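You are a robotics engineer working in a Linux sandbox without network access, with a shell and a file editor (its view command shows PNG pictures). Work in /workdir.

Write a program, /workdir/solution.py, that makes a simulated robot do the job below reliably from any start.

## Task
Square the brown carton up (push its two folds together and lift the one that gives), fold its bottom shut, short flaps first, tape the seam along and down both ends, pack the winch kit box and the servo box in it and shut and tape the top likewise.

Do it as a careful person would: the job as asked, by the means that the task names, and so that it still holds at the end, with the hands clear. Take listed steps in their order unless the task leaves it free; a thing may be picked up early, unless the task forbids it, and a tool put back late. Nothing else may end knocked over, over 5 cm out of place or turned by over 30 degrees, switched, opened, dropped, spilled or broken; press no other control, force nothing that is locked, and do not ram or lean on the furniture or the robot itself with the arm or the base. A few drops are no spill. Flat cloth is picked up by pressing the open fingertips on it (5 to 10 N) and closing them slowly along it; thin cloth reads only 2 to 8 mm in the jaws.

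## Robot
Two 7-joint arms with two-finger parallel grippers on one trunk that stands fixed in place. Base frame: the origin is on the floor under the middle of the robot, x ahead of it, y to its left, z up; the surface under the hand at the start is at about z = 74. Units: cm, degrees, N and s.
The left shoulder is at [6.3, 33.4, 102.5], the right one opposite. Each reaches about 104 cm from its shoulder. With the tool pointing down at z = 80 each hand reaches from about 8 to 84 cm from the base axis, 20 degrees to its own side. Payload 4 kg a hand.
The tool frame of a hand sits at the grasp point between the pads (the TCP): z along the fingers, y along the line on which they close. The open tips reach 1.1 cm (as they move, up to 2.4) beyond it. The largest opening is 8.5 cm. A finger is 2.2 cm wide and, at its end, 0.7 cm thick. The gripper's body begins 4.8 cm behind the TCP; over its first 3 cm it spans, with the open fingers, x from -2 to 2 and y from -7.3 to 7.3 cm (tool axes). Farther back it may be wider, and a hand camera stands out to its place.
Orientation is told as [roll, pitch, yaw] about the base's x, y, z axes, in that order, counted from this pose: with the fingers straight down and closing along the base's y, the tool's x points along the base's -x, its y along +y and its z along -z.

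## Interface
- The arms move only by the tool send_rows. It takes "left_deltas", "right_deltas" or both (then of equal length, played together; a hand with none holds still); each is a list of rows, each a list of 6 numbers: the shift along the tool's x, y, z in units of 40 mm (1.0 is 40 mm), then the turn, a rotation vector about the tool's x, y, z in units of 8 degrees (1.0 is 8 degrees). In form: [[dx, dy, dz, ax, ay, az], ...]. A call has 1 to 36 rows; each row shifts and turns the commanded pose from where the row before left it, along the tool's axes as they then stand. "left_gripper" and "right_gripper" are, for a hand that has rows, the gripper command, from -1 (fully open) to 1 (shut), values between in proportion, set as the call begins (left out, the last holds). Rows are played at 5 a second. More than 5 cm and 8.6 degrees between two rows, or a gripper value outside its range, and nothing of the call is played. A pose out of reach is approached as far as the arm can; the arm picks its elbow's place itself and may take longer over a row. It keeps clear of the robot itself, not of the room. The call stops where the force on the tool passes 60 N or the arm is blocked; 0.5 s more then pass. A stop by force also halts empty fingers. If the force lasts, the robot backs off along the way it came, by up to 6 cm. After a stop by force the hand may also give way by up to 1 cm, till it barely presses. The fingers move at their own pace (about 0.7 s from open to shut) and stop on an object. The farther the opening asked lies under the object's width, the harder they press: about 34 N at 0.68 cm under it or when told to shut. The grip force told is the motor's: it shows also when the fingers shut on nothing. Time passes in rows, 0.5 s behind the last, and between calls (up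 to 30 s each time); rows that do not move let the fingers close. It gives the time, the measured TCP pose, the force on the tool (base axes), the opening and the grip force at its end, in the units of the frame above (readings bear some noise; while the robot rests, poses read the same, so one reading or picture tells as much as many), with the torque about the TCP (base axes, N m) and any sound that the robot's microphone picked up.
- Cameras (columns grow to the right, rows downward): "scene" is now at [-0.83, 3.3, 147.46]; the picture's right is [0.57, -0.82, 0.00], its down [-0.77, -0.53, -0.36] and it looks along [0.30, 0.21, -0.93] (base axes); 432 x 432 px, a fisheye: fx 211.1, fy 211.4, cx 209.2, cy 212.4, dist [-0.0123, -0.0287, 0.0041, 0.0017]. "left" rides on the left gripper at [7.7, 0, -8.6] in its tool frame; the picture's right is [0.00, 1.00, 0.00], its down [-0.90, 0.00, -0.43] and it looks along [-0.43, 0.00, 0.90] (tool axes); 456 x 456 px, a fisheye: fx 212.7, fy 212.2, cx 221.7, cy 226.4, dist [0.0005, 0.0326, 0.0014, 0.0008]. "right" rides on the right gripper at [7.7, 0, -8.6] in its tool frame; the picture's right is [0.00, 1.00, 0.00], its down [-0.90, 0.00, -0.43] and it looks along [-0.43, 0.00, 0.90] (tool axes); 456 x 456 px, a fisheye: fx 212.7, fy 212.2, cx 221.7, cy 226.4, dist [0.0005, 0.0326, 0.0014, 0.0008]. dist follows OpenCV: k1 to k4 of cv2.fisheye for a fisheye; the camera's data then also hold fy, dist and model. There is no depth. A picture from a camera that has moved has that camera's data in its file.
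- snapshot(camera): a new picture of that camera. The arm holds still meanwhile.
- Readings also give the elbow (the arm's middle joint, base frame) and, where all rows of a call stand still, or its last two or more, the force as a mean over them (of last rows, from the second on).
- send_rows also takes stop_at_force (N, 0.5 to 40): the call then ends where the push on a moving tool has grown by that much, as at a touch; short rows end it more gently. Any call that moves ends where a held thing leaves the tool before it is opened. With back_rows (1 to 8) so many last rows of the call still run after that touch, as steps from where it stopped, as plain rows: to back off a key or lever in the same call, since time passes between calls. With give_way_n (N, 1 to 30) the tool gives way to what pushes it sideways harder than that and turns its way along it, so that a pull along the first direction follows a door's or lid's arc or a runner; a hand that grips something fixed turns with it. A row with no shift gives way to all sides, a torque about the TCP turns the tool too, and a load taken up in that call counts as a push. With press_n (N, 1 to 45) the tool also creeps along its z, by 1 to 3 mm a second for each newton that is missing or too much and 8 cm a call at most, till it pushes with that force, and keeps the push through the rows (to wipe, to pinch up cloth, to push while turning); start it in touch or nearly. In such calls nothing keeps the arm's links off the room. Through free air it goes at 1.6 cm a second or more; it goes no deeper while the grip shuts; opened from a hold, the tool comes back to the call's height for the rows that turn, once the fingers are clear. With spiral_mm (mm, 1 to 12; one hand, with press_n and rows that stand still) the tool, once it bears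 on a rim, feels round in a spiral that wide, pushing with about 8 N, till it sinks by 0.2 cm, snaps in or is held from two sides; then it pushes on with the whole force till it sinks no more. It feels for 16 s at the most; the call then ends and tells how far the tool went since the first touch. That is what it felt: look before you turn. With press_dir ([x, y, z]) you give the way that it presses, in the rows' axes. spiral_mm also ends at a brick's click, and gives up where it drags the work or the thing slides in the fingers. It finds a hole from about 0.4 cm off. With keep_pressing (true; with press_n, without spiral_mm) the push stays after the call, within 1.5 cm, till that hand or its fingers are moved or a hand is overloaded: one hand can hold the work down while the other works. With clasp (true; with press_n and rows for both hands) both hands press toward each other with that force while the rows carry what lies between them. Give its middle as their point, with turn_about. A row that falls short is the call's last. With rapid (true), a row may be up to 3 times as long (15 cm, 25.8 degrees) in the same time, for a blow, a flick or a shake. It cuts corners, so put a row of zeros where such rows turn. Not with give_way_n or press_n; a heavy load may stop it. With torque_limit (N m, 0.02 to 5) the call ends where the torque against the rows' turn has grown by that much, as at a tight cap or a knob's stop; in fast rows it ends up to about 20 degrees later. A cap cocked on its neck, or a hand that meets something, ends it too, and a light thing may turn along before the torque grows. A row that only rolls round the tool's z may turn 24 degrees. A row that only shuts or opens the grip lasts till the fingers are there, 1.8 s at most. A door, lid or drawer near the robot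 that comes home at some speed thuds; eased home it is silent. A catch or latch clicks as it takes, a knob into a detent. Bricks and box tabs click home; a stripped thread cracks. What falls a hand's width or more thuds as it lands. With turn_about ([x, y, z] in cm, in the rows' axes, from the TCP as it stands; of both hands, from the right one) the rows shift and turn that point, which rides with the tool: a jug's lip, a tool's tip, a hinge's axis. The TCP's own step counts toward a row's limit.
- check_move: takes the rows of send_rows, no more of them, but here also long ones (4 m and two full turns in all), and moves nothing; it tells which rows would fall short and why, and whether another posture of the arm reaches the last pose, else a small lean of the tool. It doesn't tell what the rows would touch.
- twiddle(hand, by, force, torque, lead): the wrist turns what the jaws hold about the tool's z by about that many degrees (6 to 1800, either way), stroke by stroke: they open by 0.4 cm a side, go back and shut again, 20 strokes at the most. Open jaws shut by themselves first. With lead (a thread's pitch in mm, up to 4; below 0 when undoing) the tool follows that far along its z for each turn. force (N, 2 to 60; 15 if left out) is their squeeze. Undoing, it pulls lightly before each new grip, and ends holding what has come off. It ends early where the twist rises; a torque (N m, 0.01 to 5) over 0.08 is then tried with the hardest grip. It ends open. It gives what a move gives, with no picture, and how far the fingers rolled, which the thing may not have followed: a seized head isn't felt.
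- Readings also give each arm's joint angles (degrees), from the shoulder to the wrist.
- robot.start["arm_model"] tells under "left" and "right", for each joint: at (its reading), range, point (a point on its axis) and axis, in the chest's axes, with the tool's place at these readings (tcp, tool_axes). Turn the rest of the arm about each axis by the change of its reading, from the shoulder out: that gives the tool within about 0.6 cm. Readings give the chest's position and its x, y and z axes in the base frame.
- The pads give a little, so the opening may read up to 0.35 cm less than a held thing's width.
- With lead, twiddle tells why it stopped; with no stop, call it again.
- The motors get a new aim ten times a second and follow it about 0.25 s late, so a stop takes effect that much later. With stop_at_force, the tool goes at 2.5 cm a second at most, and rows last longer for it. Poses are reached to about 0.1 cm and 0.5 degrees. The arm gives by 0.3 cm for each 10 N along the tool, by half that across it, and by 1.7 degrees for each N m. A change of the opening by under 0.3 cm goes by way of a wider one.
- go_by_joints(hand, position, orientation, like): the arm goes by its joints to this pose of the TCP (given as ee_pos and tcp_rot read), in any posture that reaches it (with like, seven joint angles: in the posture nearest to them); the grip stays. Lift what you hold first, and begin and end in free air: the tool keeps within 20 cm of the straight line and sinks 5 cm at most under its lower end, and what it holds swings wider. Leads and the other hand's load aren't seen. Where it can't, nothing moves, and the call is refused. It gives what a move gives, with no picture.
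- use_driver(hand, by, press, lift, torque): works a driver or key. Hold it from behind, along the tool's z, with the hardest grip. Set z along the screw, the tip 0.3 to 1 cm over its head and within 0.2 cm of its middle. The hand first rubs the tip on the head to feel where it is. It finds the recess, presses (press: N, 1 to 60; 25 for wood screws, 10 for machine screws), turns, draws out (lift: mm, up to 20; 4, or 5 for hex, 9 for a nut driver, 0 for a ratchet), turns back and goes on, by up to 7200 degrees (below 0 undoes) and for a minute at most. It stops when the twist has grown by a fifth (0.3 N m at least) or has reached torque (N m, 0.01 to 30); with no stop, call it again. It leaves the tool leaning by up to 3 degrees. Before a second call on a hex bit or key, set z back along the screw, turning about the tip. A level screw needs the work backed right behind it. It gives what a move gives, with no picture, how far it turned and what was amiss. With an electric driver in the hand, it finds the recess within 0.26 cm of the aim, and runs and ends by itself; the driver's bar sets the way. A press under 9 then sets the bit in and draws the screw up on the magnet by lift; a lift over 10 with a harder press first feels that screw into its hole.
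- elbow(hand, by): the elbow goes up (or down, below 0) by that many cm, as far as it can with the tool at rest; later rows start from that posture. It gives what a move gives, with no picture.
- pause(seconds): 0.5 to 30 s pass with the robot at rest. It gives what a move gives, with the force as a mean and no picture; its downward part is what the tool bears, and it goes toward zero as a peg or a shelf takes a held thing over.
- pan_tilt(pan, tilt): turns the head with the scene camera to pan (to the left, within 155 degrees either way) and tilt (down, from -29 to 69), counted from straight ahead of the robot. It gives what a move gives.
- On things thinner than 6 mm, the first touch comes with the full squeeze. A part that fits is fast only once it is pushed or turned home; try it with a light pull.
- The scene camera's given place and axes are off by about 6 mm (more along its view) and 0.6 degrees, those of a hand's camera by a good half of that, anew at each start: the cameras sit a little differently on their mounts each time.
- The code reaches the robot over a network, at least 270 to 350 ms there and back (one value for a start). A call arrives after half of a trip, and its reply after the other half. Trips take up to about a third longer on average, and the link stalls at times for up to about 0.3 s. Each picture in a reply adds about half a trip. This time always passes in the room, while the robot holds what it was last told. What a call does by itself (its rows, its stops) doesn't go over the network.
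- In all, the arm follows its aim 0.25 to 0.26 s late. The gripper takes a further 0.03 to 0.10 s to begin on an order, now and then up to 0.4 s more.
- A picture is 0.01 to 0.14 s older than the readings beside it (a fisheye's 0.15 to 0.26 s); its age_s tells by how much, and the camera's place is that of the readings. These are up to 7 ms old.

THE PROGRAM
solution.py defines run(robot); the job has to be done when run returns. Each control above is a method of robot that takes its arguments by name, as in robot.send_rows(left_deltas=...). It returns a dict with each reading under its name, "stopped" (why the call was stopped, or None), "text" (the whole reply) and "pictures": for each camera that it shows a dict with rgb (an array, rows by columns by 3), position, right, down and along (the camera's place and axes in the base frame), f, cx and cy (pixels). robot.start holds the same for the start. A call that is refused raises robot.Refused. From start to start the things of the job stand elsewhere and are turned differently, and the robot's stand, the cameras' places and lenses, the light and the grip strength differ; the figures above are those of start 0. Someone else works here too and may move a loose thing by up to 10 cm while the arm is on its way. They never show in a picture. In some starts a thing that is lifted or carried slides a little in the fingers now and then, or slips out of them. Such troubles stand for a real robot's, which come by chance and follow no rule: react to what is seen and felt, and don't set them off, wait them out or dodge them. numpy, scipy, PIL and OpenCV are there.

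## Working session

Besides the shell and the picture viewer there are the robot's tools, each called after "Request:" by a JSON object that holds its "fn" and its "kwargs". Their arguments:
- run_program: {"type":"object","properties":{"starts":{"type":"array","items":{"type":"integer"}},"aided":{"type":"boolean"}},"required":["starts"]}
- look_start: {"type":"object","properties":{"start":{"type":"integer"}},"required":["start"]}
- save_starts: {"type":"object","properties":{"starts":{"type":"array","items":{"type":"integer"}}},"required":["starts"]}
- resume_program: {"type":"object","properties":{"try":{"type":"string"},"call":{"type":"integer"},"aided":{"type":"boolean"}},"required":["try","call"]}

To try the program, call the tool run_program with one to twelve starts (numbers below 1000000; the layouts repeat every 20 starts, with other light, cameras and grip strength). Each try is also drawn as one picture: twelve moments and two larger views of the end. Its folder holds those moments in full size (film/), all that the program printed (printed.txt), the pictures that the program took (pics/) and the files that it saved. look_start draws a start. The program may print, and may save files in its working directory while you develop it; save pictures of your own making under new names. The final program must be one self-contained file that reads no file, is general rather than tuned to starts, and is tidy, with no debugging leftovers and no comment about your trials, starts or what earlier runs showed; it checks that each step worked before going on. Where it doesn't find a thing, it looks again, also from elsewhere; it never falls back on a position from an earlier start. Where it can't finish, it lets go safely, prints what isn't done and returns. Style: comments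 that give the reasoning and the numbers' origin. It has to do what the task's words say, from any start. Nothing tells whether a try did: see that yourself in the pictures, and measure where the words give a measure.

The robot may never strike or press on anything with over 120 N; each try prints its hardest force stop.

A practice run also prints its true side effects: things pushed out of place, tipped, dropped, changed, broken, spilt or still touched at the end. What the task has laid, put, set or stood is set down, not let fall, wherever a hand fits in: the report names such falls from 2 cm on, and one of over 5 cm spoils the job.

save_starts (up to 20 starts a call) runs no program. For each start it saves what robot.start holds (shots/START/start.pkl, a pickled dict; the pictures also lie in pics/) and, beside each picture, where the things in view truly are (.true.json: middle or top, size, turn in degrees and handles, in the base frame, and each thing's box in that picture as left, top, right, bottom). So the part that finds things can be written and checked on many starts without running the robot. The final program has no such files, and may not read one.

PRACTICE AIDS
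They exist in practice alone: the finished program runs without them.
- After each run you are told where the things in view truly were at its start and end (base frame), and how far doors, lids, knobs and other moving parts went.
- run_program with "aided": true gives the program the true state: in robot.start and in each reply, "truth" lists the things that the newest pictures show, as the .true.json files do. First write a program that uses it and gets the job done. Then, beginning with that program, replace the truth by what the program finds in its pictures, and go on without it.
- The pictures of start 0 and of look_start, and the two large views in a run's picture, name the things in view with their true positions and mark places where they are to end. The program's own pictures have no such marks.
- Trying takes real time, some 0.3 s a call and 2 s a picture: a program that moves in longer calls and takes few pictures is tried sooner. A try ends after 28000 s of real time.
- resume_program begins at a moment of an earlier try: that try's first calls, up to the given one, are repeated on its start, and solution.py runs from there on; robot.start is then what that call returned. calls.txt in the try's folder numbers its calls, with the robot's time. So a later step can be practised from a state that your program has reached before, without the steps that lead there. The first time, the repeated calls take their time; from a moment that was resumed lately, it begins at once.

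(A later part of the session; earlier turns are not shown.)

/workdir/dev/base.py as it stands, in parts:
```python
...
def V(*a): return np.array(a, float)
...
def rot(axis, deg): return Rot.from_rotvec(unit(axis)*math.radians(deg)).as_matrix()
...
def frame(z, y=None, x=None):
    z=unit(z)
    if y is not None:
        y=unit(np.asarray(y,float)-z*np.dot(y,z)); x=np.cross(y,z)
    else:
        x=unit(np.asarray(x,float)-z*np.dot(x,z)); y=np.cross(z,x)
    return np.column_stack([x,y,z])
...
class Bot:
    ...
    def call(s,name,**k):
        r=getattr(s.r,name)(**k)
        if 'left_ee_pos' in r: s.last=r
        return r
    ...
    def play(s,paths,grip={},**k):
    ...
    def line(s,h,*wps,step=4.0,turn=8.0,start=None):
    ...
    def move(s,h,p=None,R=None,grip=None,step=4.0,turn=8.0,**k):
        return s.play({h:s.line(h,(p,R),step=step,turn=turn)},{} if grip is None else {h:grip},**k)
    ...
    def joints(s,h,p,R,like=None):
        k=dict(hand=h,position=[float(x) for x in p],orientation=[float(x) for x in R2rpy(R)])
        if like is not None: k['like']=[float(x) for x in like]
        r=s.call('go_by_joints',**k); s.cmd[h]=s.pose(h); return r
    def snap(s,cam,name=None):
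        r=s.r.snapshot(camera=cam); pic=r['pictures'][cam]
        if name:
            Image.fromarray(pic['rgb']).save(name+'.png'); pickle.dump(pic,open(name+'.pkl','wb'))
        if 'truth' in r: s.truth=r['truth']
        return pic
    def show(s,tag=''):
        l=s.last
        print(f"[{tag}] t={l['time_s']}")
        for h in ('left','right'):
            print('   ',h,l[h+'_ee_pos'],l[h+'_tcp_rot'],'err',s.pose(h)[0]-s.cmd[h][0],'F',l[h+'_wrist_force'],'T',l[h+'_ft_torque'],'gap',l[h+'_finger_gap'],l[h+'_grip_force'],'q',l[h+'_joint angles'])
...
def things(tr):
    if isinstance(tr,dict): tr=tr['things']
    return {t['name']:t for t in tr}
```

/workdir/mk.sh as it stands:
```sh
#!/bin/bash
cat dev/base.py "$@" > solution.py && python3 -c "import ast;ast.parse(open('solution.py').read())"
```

View /workdir/tmp/a.png

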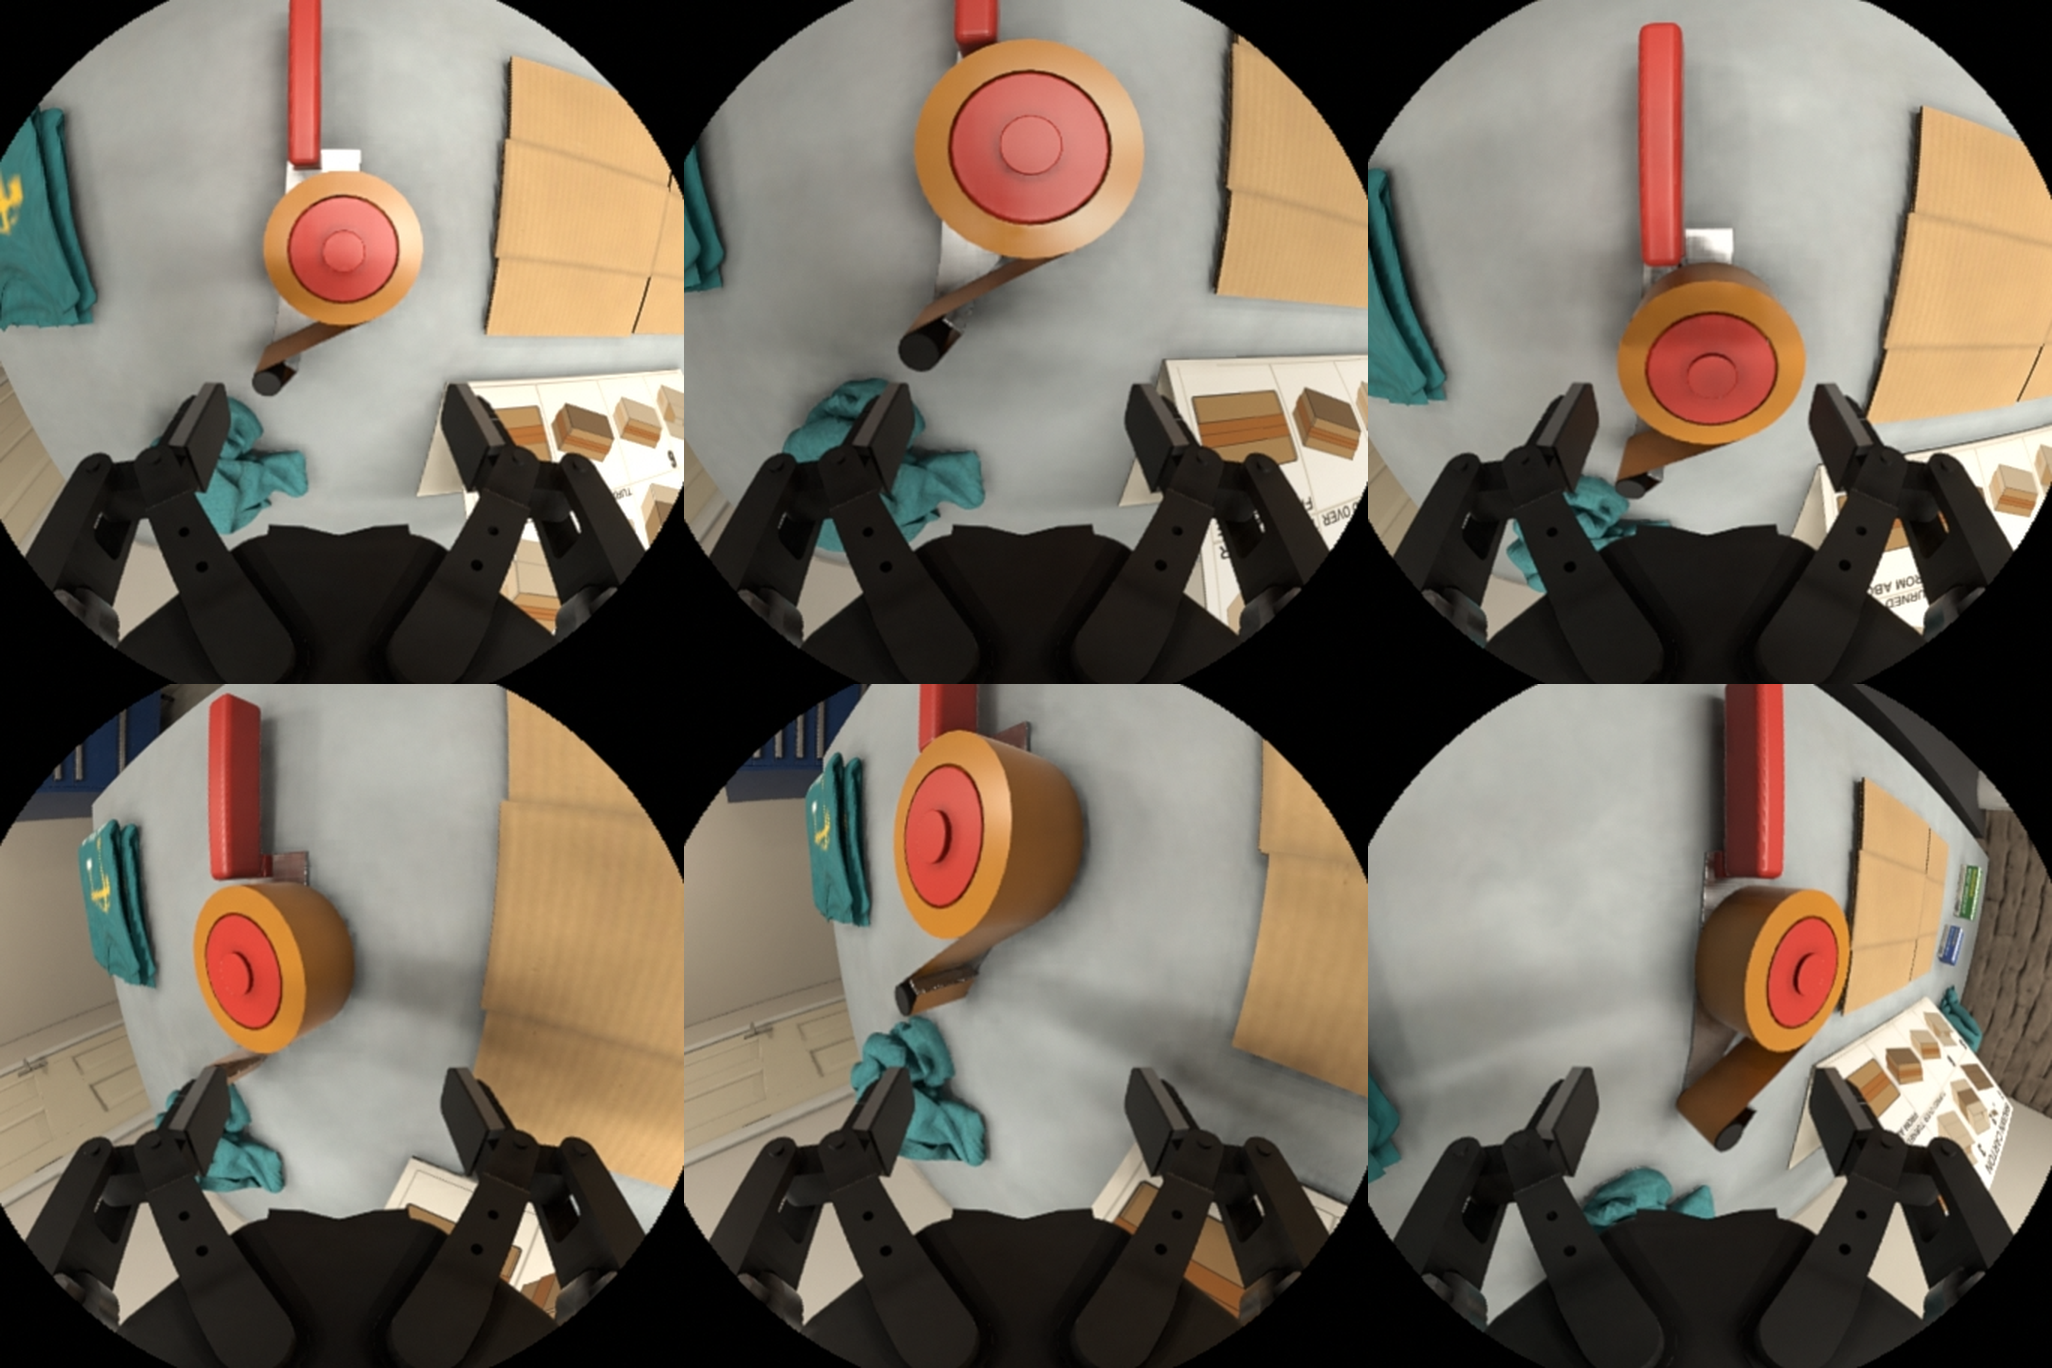

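```bash
cd /workdir; cat > dev/vis.py <<'E'
import numpy as np, cv2, pickle, json, math
from PIL import Image
def project(pic,P):
    d=np.asarray(P,float)-pic['position']
    x=d@pic['right']; y=d@pic['down']; z=d@pic['along']
    r=np.hypot(x,y)+1e-12; th=np.arctan2(r,z); k=pic['dist']; t2=th*th
    td=th*(1+t2*(k[0]+t2*(k[1]+t2*(k[2]+t2*k[3]))))
    return np.stack([pic['cx']+pic['f']*td*x/r, pic['cy']+pic['fy']*td*y/r],-1)
def ray(pic,uv):
    uv=np.asarray(uv,float)
    a=(uv[...,0]-pic['cx'])/pic['f']; b=(uv[...,1]-pic['cy'])/pic['fy']
    td=np.hypot(a,b)+1e-12; th=td.copy(); k=pic['dist']
    for _ in range(12):
        t2=th*th; th=td/(1+t2*(k[0]+t2*(k[1]+t2*(k[2]+t2*k[3]))))
    s=np.sin(th)/td
    return (a*s)[...,None]*pic['right']+(b*s)[...,None]*pic['down']+np.cos(th)[...,None]*pic['along']
def ortho(pic,o,u,v,ur,vr,res):
    U,Vv=np.meshgrid(np.arange(ur[0],ur[1],res),np.arange(vr[0],vr[1],res))
    P=np.asarray(o,float)+U[...,None]*np.asarray(u,float)+Vv[...,None]*np.asarray(v,float)
    m=project(pic,P).astype(np.float32)
    return cv2.remap(pic['rgb'],m[...,0],m[...,1],cv2.INTER_CUBIC)
def grid(im,ur,vr,res,step=1):
    im=im.copy()
    for u in np.arange(math.ceil(ur[0]/step)*step,ur[1],step):
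        c=int(round((u-ur[0])/res)); im[::4,c%im.shape[1]]=(0,255,255); cv2.putText(im,f'{u:g}',(c+2,12),0,.4,(0,0,255),1)
    for v in np.arange(math.ceil(vr[0]/step)*step,vr[1],step):
        c=int(round((v-vr[0])/res)); im[c%im.shape[0],::4]=(0,255,255); cv2.putText(im,f'{v:g}',(2,c-2),0,.4,(0,0,255),1)
    return im
def load(f):
    if f.endswith('.pkl'): return pickle.load(open(f,'rb'))
    p=json.load(open(f[:-4]+'.json')); p={k:(np.array(v) if isinstance(v,list) else v) for k,v in p.items()}
    p['rgb']=np.array(Image.open(f).convert('RGB')); return p
def gam(im,g=.6): return (255*(im/255.)**g).astype(np.uint8)
E
python3 - <<'E'
import sys; sys.path.insert(0,'dev')
from vis import *
r='runs/002_start4/'
ims=[]
for n,z in (('g1',79.4),('g6',79.4),('g6',74.2)):
    p=load(r+n+'.pkl'); ur=(44,62); vr=(48,60)
    ims.append(grid(gam(ortho(p,[0,0,z],[1,0,0],[0,-1,0],(48,58),vr,.02)),(48,58),vr,.02))
top=np.hstack(ims)
p=load(r+'g2.pkl'); im=grid(ortho(p,[0,0,79.0],[1,0,0],[0,-1,0],(22,59.5),(44,59),.025),(22,59.5),(44,59),.025,2)
Image.fromarray(np.vstack([top,im])).save('tmp/a.png')
E
```

```text
(no output)
```

View /workdir/tmp/a.png

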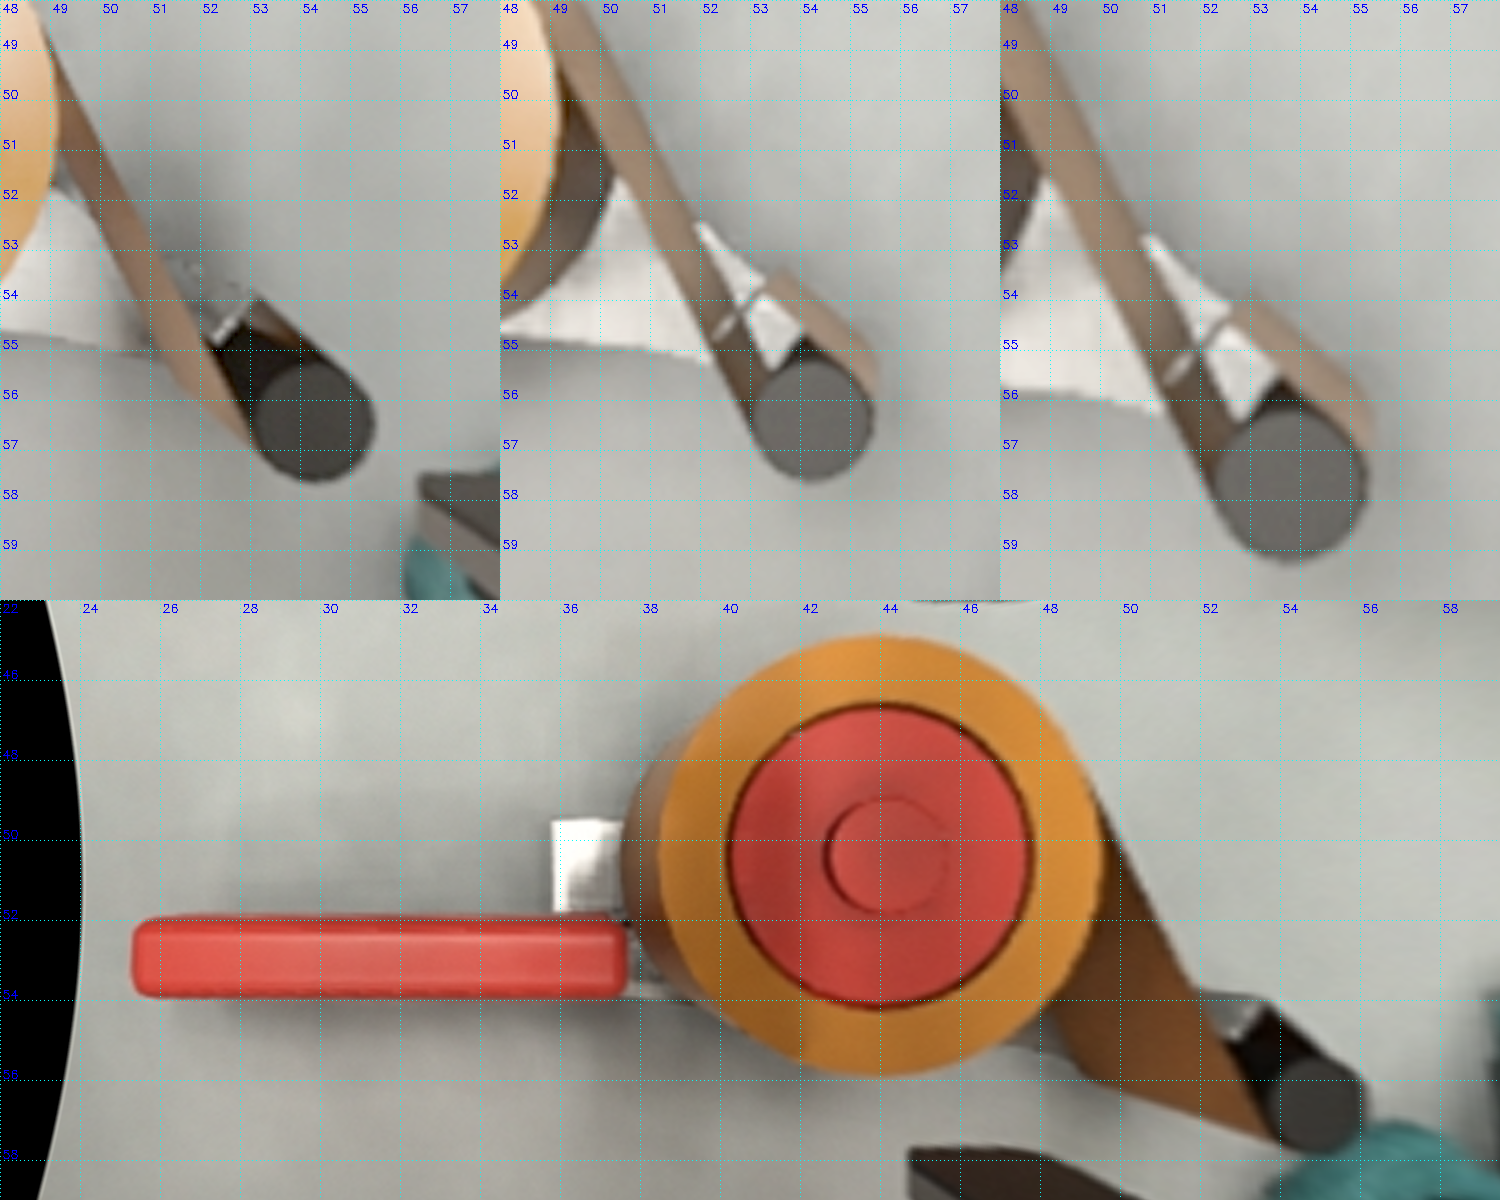

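```bash
cd /workdir; cat >> dev/base.py <<'E'
def state(b,tag='',cams=('scene',)):
    T={}
    for c in cams:
        b.snap(c,tag+'_'+c if tag else None); T.update(things(b.truth))
    s=f'<{tag}> '
    for n,t in T.items():
        if 'now' in t: s+=n.replace('brown carton ','').replace(' flap','').replace('bottom','B').replace('top','T').replace(' wall','W').replace(' ','')+f"={t['now']:.0f} "
    print(s)
    for n,t in T.items():
        if n in('brown carton','red tape gun') or 'tape' in n: print('     ',{k:v for k,v in t.items() if k not in('box',)})
    return T
E
cat > dev/e2.py <<'E'
def run(robot):
    b=Bot(robot)
    T=things(robot.start['truth'])
    c=V(*T['brown carton']['centre']); c[2]=74; yaw=T['brown carton']['yaw']
    ef=rot(Z,yaw+90)@X; el=np.cross(Z,ef)
    b.call('pan_tilt',pan=-10,tilt=50)
    RL=frame(-Z*math.cos(.45)-el*math.sin(.45),x=el); RR=frame(-Z*math.cos(.2)+el*math.sin(.2),x=-el)
    tipL=c+el*14; tipR=c-el*29
    b.play({'left':b.line('left',(tipL+Z*15,RL)),'right':b.line('right',(tipR+Z*15,RR))},{'left':1,'right':1}); b.show('above')
    state(b,'a',('scene','left','right'))
    for h,t,R in(('left',tipL,RL),('right',tipR,RR)):
        b.move(h,t-R[:,2]*2.4+Z*2)
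        b.move(h,t-R[:,2]*2.4-Z*1,stop_at_force=4,step=.3); b.show('touch')
        b.move(h,b.cmd[h][0]+Z*.25)
    b.move('left',b.cmd['left'][0]-el*1.5,step=.5); b.show('l')
    b.move('right',b.cmd['right'][0]+el*5,stop_at_force=5,step=.3); b.show('r')
    state(b,'b',('scene','left','right'))
    p0=b.cmd['right'][0]
    for a in (5,10,15,20,30,45,60,75,90):
        A=math.radians(a)
        b.move('right',p0+el*15*(1-math.cos(A))+Z*14.3*math.sin(A),step=1); b.show(str(a))
        state(b,f'c{a}')
    b.move('right',b.cmd['right'][0]-el*5+Z*2,step=1); b.show('rel')
    state(b,'d',('scene','left','right'))
    b.call('pause',seconds=5)
    state(b,'e')
E
./mk.sh dev/e2.py
```

```text
(no output)
```

Request:
{"fn": "run_program", "kwargs": {"starts": [11], "aided": true}}

```text
start 11: the program ran to its end; ended at 50 s after 40 calls; force stops 0; side effects: none; picture: runs/003_start11/film.png
truly, at the start (base frame, cm): brown carton middle [49.5, -6.0, 74.2], turned -90.0 degrees; winch kit box middle [44.1, 12.8, 76.2], turned 60.0 degrees; brown carton inside top [45.0, -6.0, 81.8], turned -90.0 degrees; servo box middle [62.6, 25.0, 75.8], turned 70.0 degrees; brown carton back wall middle [49.5, -21.0, 75.1], turned to 178.0 degrees (shut 90.0, open 0.0); brown carton back top flap middle [58.4, -21.0, 75.1], turned to 0.0 degrees (shut 90.0, open 0.0); brown carton front top flap middle [58.4, -6.0, 74.2], turned to 0.0 degrees (shut 90.0, open 0.0); brown carton left wall middle [49.5, -2.5, 74.8], turned to 2.0 degrees (shut 90.0, open 0.0); brown carton left top flap middle [58.0, -2.5, 74.8], turned to 0.0 degrees (shut 90.0, open 0.0); brown carton back bottom flap middle [40.6, -21.0, 75.1], turned to 0.0 degrees (shut 90.0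, open 0.0); carton leaflet middle [77.5, -13.5, 87.3], turned -90.0 degrees; brown carton front bottom flap middle [40.6, -6.0, 74.2], turned to 0.0 degrees (shut 90.0, open 0.0); brown carton left bottom flap middle [41.0, -2.5, 74.8], turned to 0.0 degrees (shut 90.0, open 0.0); teal club t-shirt middle [80.1, 28.2, 77.8]; red tape gun middle [50.5, -46.4, 76.9], turned 0.0 degrees
truly, at the end (base frame, cm): brown carton middle [49.5, -6.0, 74.2], turned -90.0 degrees; winch kit box middle [44.1, 12.8, 76.2], turned 60.0 degrees; brown carton inside top [45.0, -6.0, 81.8], turned -90.0 degrees; servo box middle [62.6, 25.0, 75.8], turned 70.0 degrees; brown carton left wall middle [49.5, -2.5, 74.8], turned to 2.0 degrees (shut 90.0, open 0.0); brown carton left bottom flap middle [41.0, -2.5, 74.8], turned to 0.0 degrees (shut 90.0, open 0.0); brown carton left top flap middle [58.0, -2.5, 74.8], turned to 0.0 degrees (shut 90.0, open 0.0); brown carton front bottom flap middle [40.6, -6.0, 74.2], turned to 0.0 degrees (shut 90.0, open 0.0); brown carton front top flap middle [58.4, -6.0, 74.2], turned to 0.0 degrees (shut 90.0, open 0.0); brown carton back top flap middle [58.4, -21.0, 75.1], turned to 0.0 degrees (shut 90.0, open 0.0); brown carton back wall middle [49.5, -21.0, 75.1], turned to 178.0 degrees (shut 90.0, open 0.0); brown carton back bottom flap middle [40.6, -21.0, 75.1], turned to 0.0 degrees (shut 90.0, open 0.0); carton leaflet middle [77.5, -13.5, 87.3], turned -90.0 degrees; red tape gun middle [50.5, -46.4, 76.9], turned 0.0 degrees; teal club t-shirt middle [80.1, 28.2, 77.8]
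truly, parts that move: brown carton back wall turns from 90 (shut) to 0 (open) degrees: 178 at the start, 178 to 178 on the way, 178 at the end; brown carton back top flap turns from 90 (shut) to 0 (open) degrees: 0 at the start, 0 to 0 on the way, 0 at the end; brown carton front top flap turns from 90 (shut) to 0 (open) degrees: 0 at the start, 0 to 0 on the way, 0 at the end; brown carton left wall turns from 90 (shut) to 0 (open) degrees: 2 at the start, 2 to 2 on the way, 2 at the end; brown carton left top flap turns from 90 (shut) to 0 (open) degrees: 0 at the start, 0 to 0 on the way, 0 at the end; brown carton back bottom flap turns from 90 (shut) to 0 (open) degrees: 0 at the start, 0 to 0 on the way, 0 at the end; brown carton front bottom flap turns from 90 (shut) to 0 (open) degrees: 0 at the start, 0 to 0 on the way, 0 at the end; brown carton left bottom flap turns from 90 (shut) to 0 (open) degrees: 0 at the start, 0 to 0 on the way, 0 at the end
.5, -6.0, 74.2], 'size': [22.0, 10.1, 0.4], 'yaw': -90.0, 'tilt': 0, 'foot_top_z': [74.0, 74.3]}
[75] t=37.3
    left [47.69, 12.58, 81.18] [-4.1, -19.8, -66.2] err [ 0.14  0.07 -0.11] F [0.1, -0.2, -0.2] T [-0.02, 0.0, -0.01] gap 0.0 26.3 q [-29.2, 70.3, -82.2, 111.5, 74.4, 55.8, 167.8]
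    right [57.1, -15.17, 96.23] [2.2, -8.5, 63.7] err [7.6  4.19 6.82] F [-0.1, -0.1, 1.0] T [0.01, 0.04, -0.02] gap 0.01 27.7 q [-11.6, 83.5, -125.7, 77.4, 89.2, 117.5, 175.4]
<c75> leftW=2 leftB=0 leftT=0 frontB=0 backT=0 frontT=0 backW=178 rightT=-0 rightW=2 backB=0 rightB=-0 
      {'name': 'brown carton', 'centre': [49.5, -6.0, 74.2], 'size': [22.0, 10.1, 0.4], 'yaw': -90.0, 'tilt': 0, 'foot_top_z': [74.0, 74.3]}
[90] t=39.0
    left [47.69, 12.57, 81.18] [-4.1, -19.8, -66.2] err [ 0.14  0.06 -0.11] F [-0.3, 0.5, 0.4] T [0.01, 0.0, -0.03] gap 0.0 26.0 q [-29.2, 70.3, -82.2, 111.5, 74.4, 55.8, 167.8]
    right [57.09, -15.18, 96.22] [2.2, -8.6, 63.7] err [7.59 0.3  6.32] F [-0.3, -0.3, -0.7] T [0.01, 0.01, 0.02] gap 0.01 27.3 q [-11.7, 83.5, -125.7, 77.4, 89.2, 117.4, 175.4]
<c90> leftW=2 leftB=0 leftT=0 frontB=0 backT=0 frontT=0 backW=178 rightT=-0 rightW=2 backB=0 rightB=-0 
      {'name': 'brown carton', 'centre': [49.5, -6.0, 74.2], 'size': [22.0, 10.1, 0.4], 'yaw': -90.0, 'tilt': 0, 'foot_top_z': [74.0, 74.3]}
[rel] t=41.5
    left [47.68, 12.57, 81.18] [-4.1, -19.8, -66.2] err [ 0.13  0.06 -0.11] F [0.4, -0.1, 0.3] T [0.01, -0.02, -0.02] gap 0.0 26.3 q [-29.2, 70.3, -82.2, 111.5, 74.4, 55.8, 167.8]
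    right [55.08, -19.6, 98.53] [2.2, -8.6, 63.8] err [5.58 0.88 6.63] F [-0.1, -0.5, 0.2] T [-0.02, -0.01, 0.04] gap 0.01 27.3 q [-19.2, 79.3, -123.5, 81.3, 81.1, 115.6, 175.4]
<d> leftW=2 leftB=0 leftT=0 frontB=0 frontT=0 backT=0 backW=178 rightT=-0 rightW=2 backB=0 rightB=-0 
      {'name': 'brown carton', 'centre': [49.5, -6.0, 74.2], 'size': [22.0, 10.1, 0.4], 'yaw': -90.0, 'tilt': 0, 'foot_top_z': [74.0, 74.3]}
      {'name': 'red tape gun', 'centre': [50.5, -46.4, 76.9], 'size': [30.7, 12.5, 5.8], 'yaw': 0.0, 'tilt': 0, 'foot_top_z': [74.0, 79.8], 'handles': [[41.1, -48.2, 76.9]]}
<e> leftW=2 leftB=0 leftT=0 frontB=0 frontT=0 backT=0 backW=178 backB=0 
      {'name': 'brown carton', 'centre': [49.5, -6.0, 74.2], 'size': [22.0, 10.1, 0.4], 'yaw': -90.0, 'tilt': 0, 'foot_top_z': [74.0, 74.3]}
      {'name': 'red tape gun', 'centre': [50.5, -46.4, 76.9], 'size': [30.7, 12.5, 5.8], 'yaw': 0.0, 'tilt': 0, 'foot_top_z': [74.0, 79.8], 'handles': [[41.1, -48.2, 76.9]]}
```

```bash
cd /workdir; cut -c1-175 runs/003*/printed.txt
```

```text
[above] t=4.5
    left [49.16, 12.34, 91.5] [-4.1, -19.8, -66.3] err [-0.34  4.34  2.5 ] F [0.6, 0.3, 0.4] T [-0.03, 0.01, -0.01] gap 0.0 26.4 q [-30.2, 63.6, -92.6, 102.6, 61.4, 66.6, 175.
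    right [50.38, -29.28, 92.81] [2.0, -8.9, 64.6] err [0.88 5.72 3.81] F [0.2, -0.2, 0.6] T [0.0, 0.0, 0.0] gap 0.01 26.9 q [-33.3, 88.2, -127.1, 98.5, 80.0, 117.3, 175.4]
<a> backW=178 backT=0 backB=0 leftW=2 leftB=0 leftT=0 frontB=0 frontT=0 rightW=2 rightB=-0 
      {'name': 'brown carton', 'centre': [49.5, -6.0, 74.2], 'size': [22.0, 10.1, 0.4], 'yaw': -90.0, 'tilt': 0, 'foot_top_z': [74.0, 74.3]}
      {'name': 'red tape gun', 'centre': [50.5, -46.4, 76.9], 'size': [30.7, 12.5, 5.8], 'yaw': 0.0, 'tilt': 0, 'foot_top_z': [74.0, 79.8], 'handles': [[41.1, -48.2, 76.9]]}
STOP stopped in row 2 (left hand): the force on the tool changed by as much as was asked; the commanded pose now lies on the row's line, as far along as the tool got
[touch] t=9.0
    left [47.55, 14.01, 81.04] [-4.1, -19.7, -66.2] err [0. 0. 0.] F [-0.3, -0.1, 1.3] T [0.04, 0.02, 0.0] gap 0.0 26.2 q [-31.4, 70.7, -82.6, 112.4, 74.4, 56.0, 169.1]
    right [50.35, -29.25, 92.81] [2.0, -8.7, 64.7] err [0.85 5.75 3.81] F [0.2, 1.2, 0.4] T [0.02, 0.01, -0.01] gap 0.01 27.7 q [-33.2, 88.2, -126.9, 98.4, 79.9, 117.3, 175.3]
[touch] t=13.4
    left [47.64, 14.01, 81.26] [-4.1, -19.8, -66.2] err [ 0.09  0.   -0.03] F [0.7, 0.3, -0.5] T [0.0, -0.04, 0.0] gap 0.0 27.0 q [-31.4, 70.5, -82.8, 112.2, 74.0, 56.2, 169.4
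    right [49.46, -30.16, 83.11] [2.7, -8.6, 63.6] err [-0.04  5.32  7.76] F [0.1, -0.3, -0.5] T [-0.01, -0.02, -0.02] gap 0.01 27.3 q [-35.3, 101.1, -124.0, 106.4, 89.6, 116.
[l] t=15.8
    left [47.69, 12.56, 81.18] [-4.1, -19.8, -66.3] err [ 0.14  0.05 -0.11] F [0.3, -0.2, 0.0] T [0.01, 0.02, 0.0] gap 0.0 26.3 q [-29.1, 70.3, -82.2, 111.5, 74.4, 55.8, 167.8
    right [49.44, -30.15, 83.45] [2.7, -8.6, 63.6] err [-0.06  5.33  7.85] F [-0.4, -0.1, -0.7] T [-0.02, -0.03, 0.0] gap 0.01 26.8 q [-35.3, 100.6, -124.1, 106.3, 89.2, 116.8
[r] t=20.1
    left [47.69, 12.57, 81.18] [-4.1, -19.8, -66.2] err [ 0.14  0.06 -0.11] F [0.1, -0.3, -0.1] T [-0.01, -0.02, -0.02] gap 0.0 26.4 q [-29.2, 70.3, -82.2, 111.5, 74.4, 55.8, 
    right [51.59, -25.56, 83.11] [2.2, -8.5, 63.8] err [2.09 4.92 7.51] F [0.7, -0.3, 0.3] T [0.01, 0.0, 0.0] gap 0.01 27.3 q [-34.0, 90.7, -109.9, 102.3, 84.8, 100.8, 174.7]
<b> rightW=2 backW=178 backT=0 rightB=-0 backB=0 leftW=2 leftB=0 leftT=0 frontB=0 frontT=0 rightT=-0 
      {'name': 'brown carton', 'centre': [49.5, -6.0, 74.2], 'size': [22.0, 10.1, 0.4], 'yaw': -90.0, 'tilt': 0, 'foot_top_z': [74.0, 74.3]}
      {'name': 'red tape gun', 'centre': [50.5, -46.4, 76.9], 'size': [30.7, 12.5, 5.8], 'yaw': 0.0, 'tilt': 0, 'foot_top_z': [74.0, 79.8], 'handles': [[41.1, -48.2, 76.9]]}
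[5] t=23.2
    left [47.68, 12.57, 81.18] [-4.1, -19.8, -66.2] err [ 0.13  0.06 -0.11] F [-0.6, 0.3, 0.0] T [0.0, 0.02, -0.01] gap 0.0 26.4 q [-29.2, 70.3, -82.2, 111.5, 74.4, 55.8, 167.
    right [51.67, -25.5, 84.34] [2.2, -8.6, 63.8] err [2.17 4.92 7.49] F [-0.3, 0.7, -0.1] T [-0.04, 0.01, -0.02] gap 0.01 27.3 q [-33.8, 89.3, -110.5, 101.5, 83.5, 101.2, 174
<c5> rightW=2 backW=178 rightT=-0 backT=0 rightB=-0 backB=0 leftW=2 leftB=0 leftT=0 frontB=0 frontT=0 
      {'name': 'brown carton', 'centre': [49.5, -6.0, 74.2], 'size': [22.0, 10.1, 0.4], 'yaw': -90.0, 'tilt': 0, 'foot_top_z': [74.0, 74.3]}
      {'name': 'red tape gun', 'centre': [50.5, -46.4, 76.9], 'size': [30.7, 12.5, 5.8], 'yaw': 0.0, 'tilt': 0, 'foot_top_z': [74.0, 79.8], 'handles': [[41.1, -48.2, 76.9]]}
[10] t=25.0
    left [47.68, 12.57, 81.18] [-4.1, -19.8, -66.2] err [ 0.13  0.06 -0.11] F [-0.5, -0.5, 0.9] T [-0.01, 0.02, -0.03] gap 0.0 25.9 q [-29.2, 70.3, -82.2, 111.5, 74.4, 55.8, 1
    right [51.84, -25.29, 85.59] [2.2, -8.5, 63.8] err [2.34 4.96 7.5 ] F [-0.1, 0.8, -0.1] T [0.0, 0.03, -0.01] gap 0.01 27.3 q [-33.6, 87.1, -110.2, 100.5, 81.6, 100.6, 175.
<c10> rightW=2 backW=178 rightT=-0 backT=0 rightB=-0 backB=0 leftW=2 leftB=0 leftT=0 frontB=0 frontT=0 
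      {'name': 'brown carton', 'centre': [49.5, -6.0, 74.2], 'size': [22.0, 10.1, 0.4], 'yaw': -90.0, 'tilt': 0, 'foot_top_z': [74.0, 74.3]}
      {'name': 'red tape gun', 'centre': [50.5, -46.4, 76.9], 'size': [30.7, 12.5, 5.8], 'yaw': 0.0, 'tilt': 0, 'foot_top_z': [74.0, 79.8], 'handles': [[41.1, -48.2, 76.9]]}
[15] t=26.8
    left [47.69, 12.57, 81.18] [-4.1, -19.8, -66.2] err [ 0.14  0.06 -0.11] F [-0.3, 0.8, -0.3] T [0.01, -0.01, 0.02] gap 0.0 26.2 q [-29.2, 70.3, -82.2, 111.5, 74.4, 55.8, 16
    right [52.07, -25.04, 86.81] [2.2, -8.6, 63.7] err [2.57 4.93 7.51] F [-0.1, 0.1, -0.8] T [0.02, 0.0, 0.03] gap 0.01 27.4 q [-33.1, 85.7, -110.7, 99.2, 80.5, 101.0, 175.2]
<c15> rightW=2 backW=178 rightT=-0 backT=0 leftW=2 rightB=-0 backB=0 leftB=0 leftT=0 frontB=0 frontT=0 
      {'name': 'brown carton', 'centre': [49.5, -6.0, 74.2], 'size': [22.0, 10.1, 0.4], 'yaw': -90.0, 'tilt': 0, 'foot_top_z': [74.0, 74.3]}
      {'name': 'red tape gun', 'centre': [50.5, -46.4, 76.9], 'size': [30.7, 12.5, 5.8], 'yaw': 0.0, 'tilt': 0, 'foot_top_z': [74.0, 79.8], 'handles': [[41.1, -48.2, 76.9]]}
[20] t=28.6
    left [47.69, 12.57, 81.18] [-4.1, -19.8, -66.2] err [ 0.14  0.06 -0.11] F [0.8, 0.5, -0.1] T [0.0, -0.01, -0.01] gap 0.0 25.7 q [-29.2, 70.3, -82.2, 111.5, 74.4, 55.8, 167
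    right [52.34, -24.54, 87.93] [2.3, -8.5, 63.8] err [2.84 5.03 7.44] F [0.8, -0.1, -0.2] T [-0.01, -0.01, -0.02] gap 0.01 27.3 q [-32.2, 84.4, -111.1, 97.8, 79.5, 101.3, 17
<c20> backW=178 rightW=2 rightT=-0 backT=0 leftW=2 rightB=-0 leftB=0 backB=0 leftT=0 frontB=0 frontT=0 
      {'name': 'brown carton', 'centre': [49.5, -6.0, 74.2], 'size': [22.0, 10.1, 0.4], 'yaw': -90.0, 'tilt': 0, 'foot_top_z': [74.0, 74.3]}
      {'name': 'red tape gun', 'centre': [50.5, -46.4, 76.9], 'size': [30.7, 12.5, 5.8], 'yaw': 0.0, 'tilt': 0, 'foot_top_z': [74.0, 79.8], 'handles': [[41.1, -48.2, 76.9]]}
[30] t=30.6
    left [47.69, 12.57, 81.18] [-4.1, -19.8, -66.2] err [ 0.14  0.06 -0.11] F [0.3, -0.4, -1.1] T [-0.01, -0.01, -0.01] gap 0.0 26.1 q [-29.2, 70.3, -82.2, 111.5, 74.4, 55.8, 
    right [52.89, -23.56, 90.13] [2.2, -8.5, 63.8] err [3.39 4.91 7.38] F [0.6, -0.6, 0.6] T [-0.03, -0.02, 0.01] gap 0.01 27.7 q [-30.1, 82.7, -112.9, 94.8, 78.5, 103.3, 175.
<c30> backW=178 rightW=2 backT=0 leftW=2 rightT=-0 leftB=0 leftT=0 backB=0 rightB=-0 frontB=0 frontT=0 
      {'name': 'brown carton', 'centre': [49.5, -6.0, 74.2], 'size': [22.0, 10.1, 0.4], 'yaw': -90.0, 'tilt': 0, 'foot_top_z': [74.0, 74.3]}
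      {'name': 'red tape gun', 'centre': [50.5, -46.4, 76.9], 'size': [30.7, 12.5, 5.8], 'yaw': 0.0, 'tilt': 0, 'foot_top_z': [74.0, 79.8], 'handles': [[41.1, -48.2, 76.9]]}
[45] t=32.8
    left [47.69, 12.58, 81.18] [-4.1, -19.8, -66.2] err [ 0.14  0.07 -0.11] F [0.1, -0.1, 0.5] T [0.03, -0.01, -0.02] gap 0.0 26.2 q [-29.2, 70.3, -82.2, 111.5, 74.4, 55.8, 16
    right [54.13, -21.31, 93.0] [2.3, -8.5, 63.8] err [4.63 4.77 7.29] F [-0.1, 0.0, 0.1] T [-0.05, 0.01, 0.04] gap 0.01 27.0 q [-25.3, 81.3, -115.9, 89.4, 79.0, 107.0, 175.2]
<c45> leftW=2 leftB=0 backT=0 backW=178 rightT=-0 leftT=0 rightW=2 frontB=0 backB=0 frontT=0 rightB=-0 
      {'name': 'brown carton', 'centre': [49.5, -6.0, 74.2], 'size': [22.0, 10.1, 0.4], 'yaw': -90.0, 'tilt': 0, 'foot_top_z': [74.0, 74.3]}
[60] t=35.0
    left [47.69, 12.57, 81.18] [-4.1, -19.8, -66.2] err [ 0.14  0.06 -0.11] F [-0.5, 0.0, -0.5] T [0.03, -0.01, -0.02] gap 0.0 26.4 q [-29.2, 70.3, -82.2, 111.5, 74.4, 55.8, 1
    right [55.61, -18.5, 95.15] [2.3, -8.5, 63.7] err [6.11 4.48 7.16] F [0.2, 0.5, 0.1] T [0.01, 0.03, 0.0] gap 0.01 27.0 q [-19.3, 81.3, -119.5, 83.3, 82.0, 111.4, 175.2]
<c60> leftW=2 leftB=0 leftT=0 backT=0 frontB=0 backW=178 rightT=-0 rightW=2 frontT=0 backB=0 rightB=-0 
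      {'name': 'brown carton', 'centre': [49.5, -6.0, 74.2], 'size': [22.0, 10.1, 0.4], 'yaw': -90.0, 'tilt': 0, 'foot_top_z': [74.0, 74.3]}
[75] t=37.3
    left [47.69, 12.58, 81.18] [-4.1, -19.8, -66.2] err [ 0.14  0.07 -0.11] F [0.1, -0.2, -0.2] T [-0.02, 0.0, -0.01] gap 0.0 26.3 q [-29.2, 70.3, -82.2, 111.5, 74.4, 55.8, 16
    right [57.1, -15.17, 96.23] [2.2, -8.5, 63.7] err [7.6  4.19 6.82] F [-0.1, -0.1, 1.0] T [0.01, 0.04, -0.02] gap 0.01 27.7 q [-11.6, 83.5, -125.7, 77.4, 89.2, 117.5, 175.4
<c75> leftW=2 leftB=0 leftT=0 frontB=0 backT=0 frontT=0 backW=178 rightT=-0 rightW=2 backB=0 rightB=-0 
      {'name': 'brown carton', 'centre': [49.5, -6.0, 74.2], 'size': [22.0, 10.1, 0.4], 'yaw': -90.0, 'tilt': 0, 'foot_top_z': [74.0, 74.3]}
[90] t=39.0
    left [47.69, 12.57, 81.18] [-4.1, -19.8, -66.2] err [ 0.14  0.06 -0.11] F [-0.3, 0.5, 0.4] T [0.01, 0.0, -0.03] gap 0.0 26.0 q [-29.2, 70.3, -82.2, 111.5, 74.4, 55.8, 167.
    right [57.09, -15.18, 96.22] [2.2, -8.6, 63.7] err [7.59 0.3  6.32] F [-0.3, -0.3, -0.7] T [0.01, 0.01, 0.02] gap 0.01 27.3 q [-11.7, 83.5, -125.7, 77.4, 89.2, 117.4, 175.
<c90> leftW=2 leftB=0 leftT=0 frontB=0 backT=0 frontT=0 backW=178 rightT=-0 rightW=2 backB=0 rightB=-0 
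      {'name': 'brown carton', 'centre': [49.5, -6.0, 74.2], 'size': [22.0, 10.1, 0.4], 'yaw': -90.0, 'tilt': 0, 'foot_top_z': [74.0, 74.3]}
[rel] t=41.5
    left [47.68, 12.57, 81.18] [-4.1, -19.8, -66.2] err [ 0.13  0.06 -0.11] F [0.4, -0.1, 0.3] T [0.01, -0.02, -0.02] gap 0.0 26.3 q [-29.2, 70.3, -82.2, 111.5, 74.4, 55.8, 16
    right [55.08, -19.6, 98.53] [2.2, -8.6, 63.8] err [5.58 0.88 6.63] F [-0.1, -0.5, 0.2] T [-0.02, -0.01, 0.04] gap 0.01 27.3 q [-19.2, 79.3, -123.5, 81.3, 81.1, 115.6, 175.
<d> leftW=2 leftB=0 leftT=0 frontB=0 frontT=0 backT=0 backW=178 rightT=-0 rightW=2 backB=0 rightB=-0 
      {'name': 'brown carton', 'centre': [49.5, -6.0, 74.2], 'size': [22.0, 10.1, 0.4], 'yaw': -90.0, 'tilt': 0, 'foot_top_z': [74.0, 74.3]}
      {'name': 'red tape gun', 'centre': [50.5, -46.4, 76.9], 'size': [30.7, 12.5, 5.8], 'yaw': 0.0, 'tilt': 0, 'foot_top_z': [74.0, 79.8], 'handles': [[41.1, -48.2, 76.9]]}
<e> leftW=2 leftB=0 leftT=0 frontB=0 frontT=0 backT=0 backW=178 backB=0 
      {'name': 'brown carton', 'centre': [49.5, -6.0, 74.2], 'size': [22.0, 10.1, 0.4], 'yaw': -90.0, 'tilt': 0, 'foot_top_z': [74.0, 74.3]}
      {'name': 'red tape gun', 'centre': [50.5, -46.4, 76.9], 'size': [30.7, 12.5, 5.8], 'yaw': 0.0, 'tilt': 0, 'foot_top_z': [74.0, 79.8], 'handles': [[41.1, -48.2, 76.9]]}
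```

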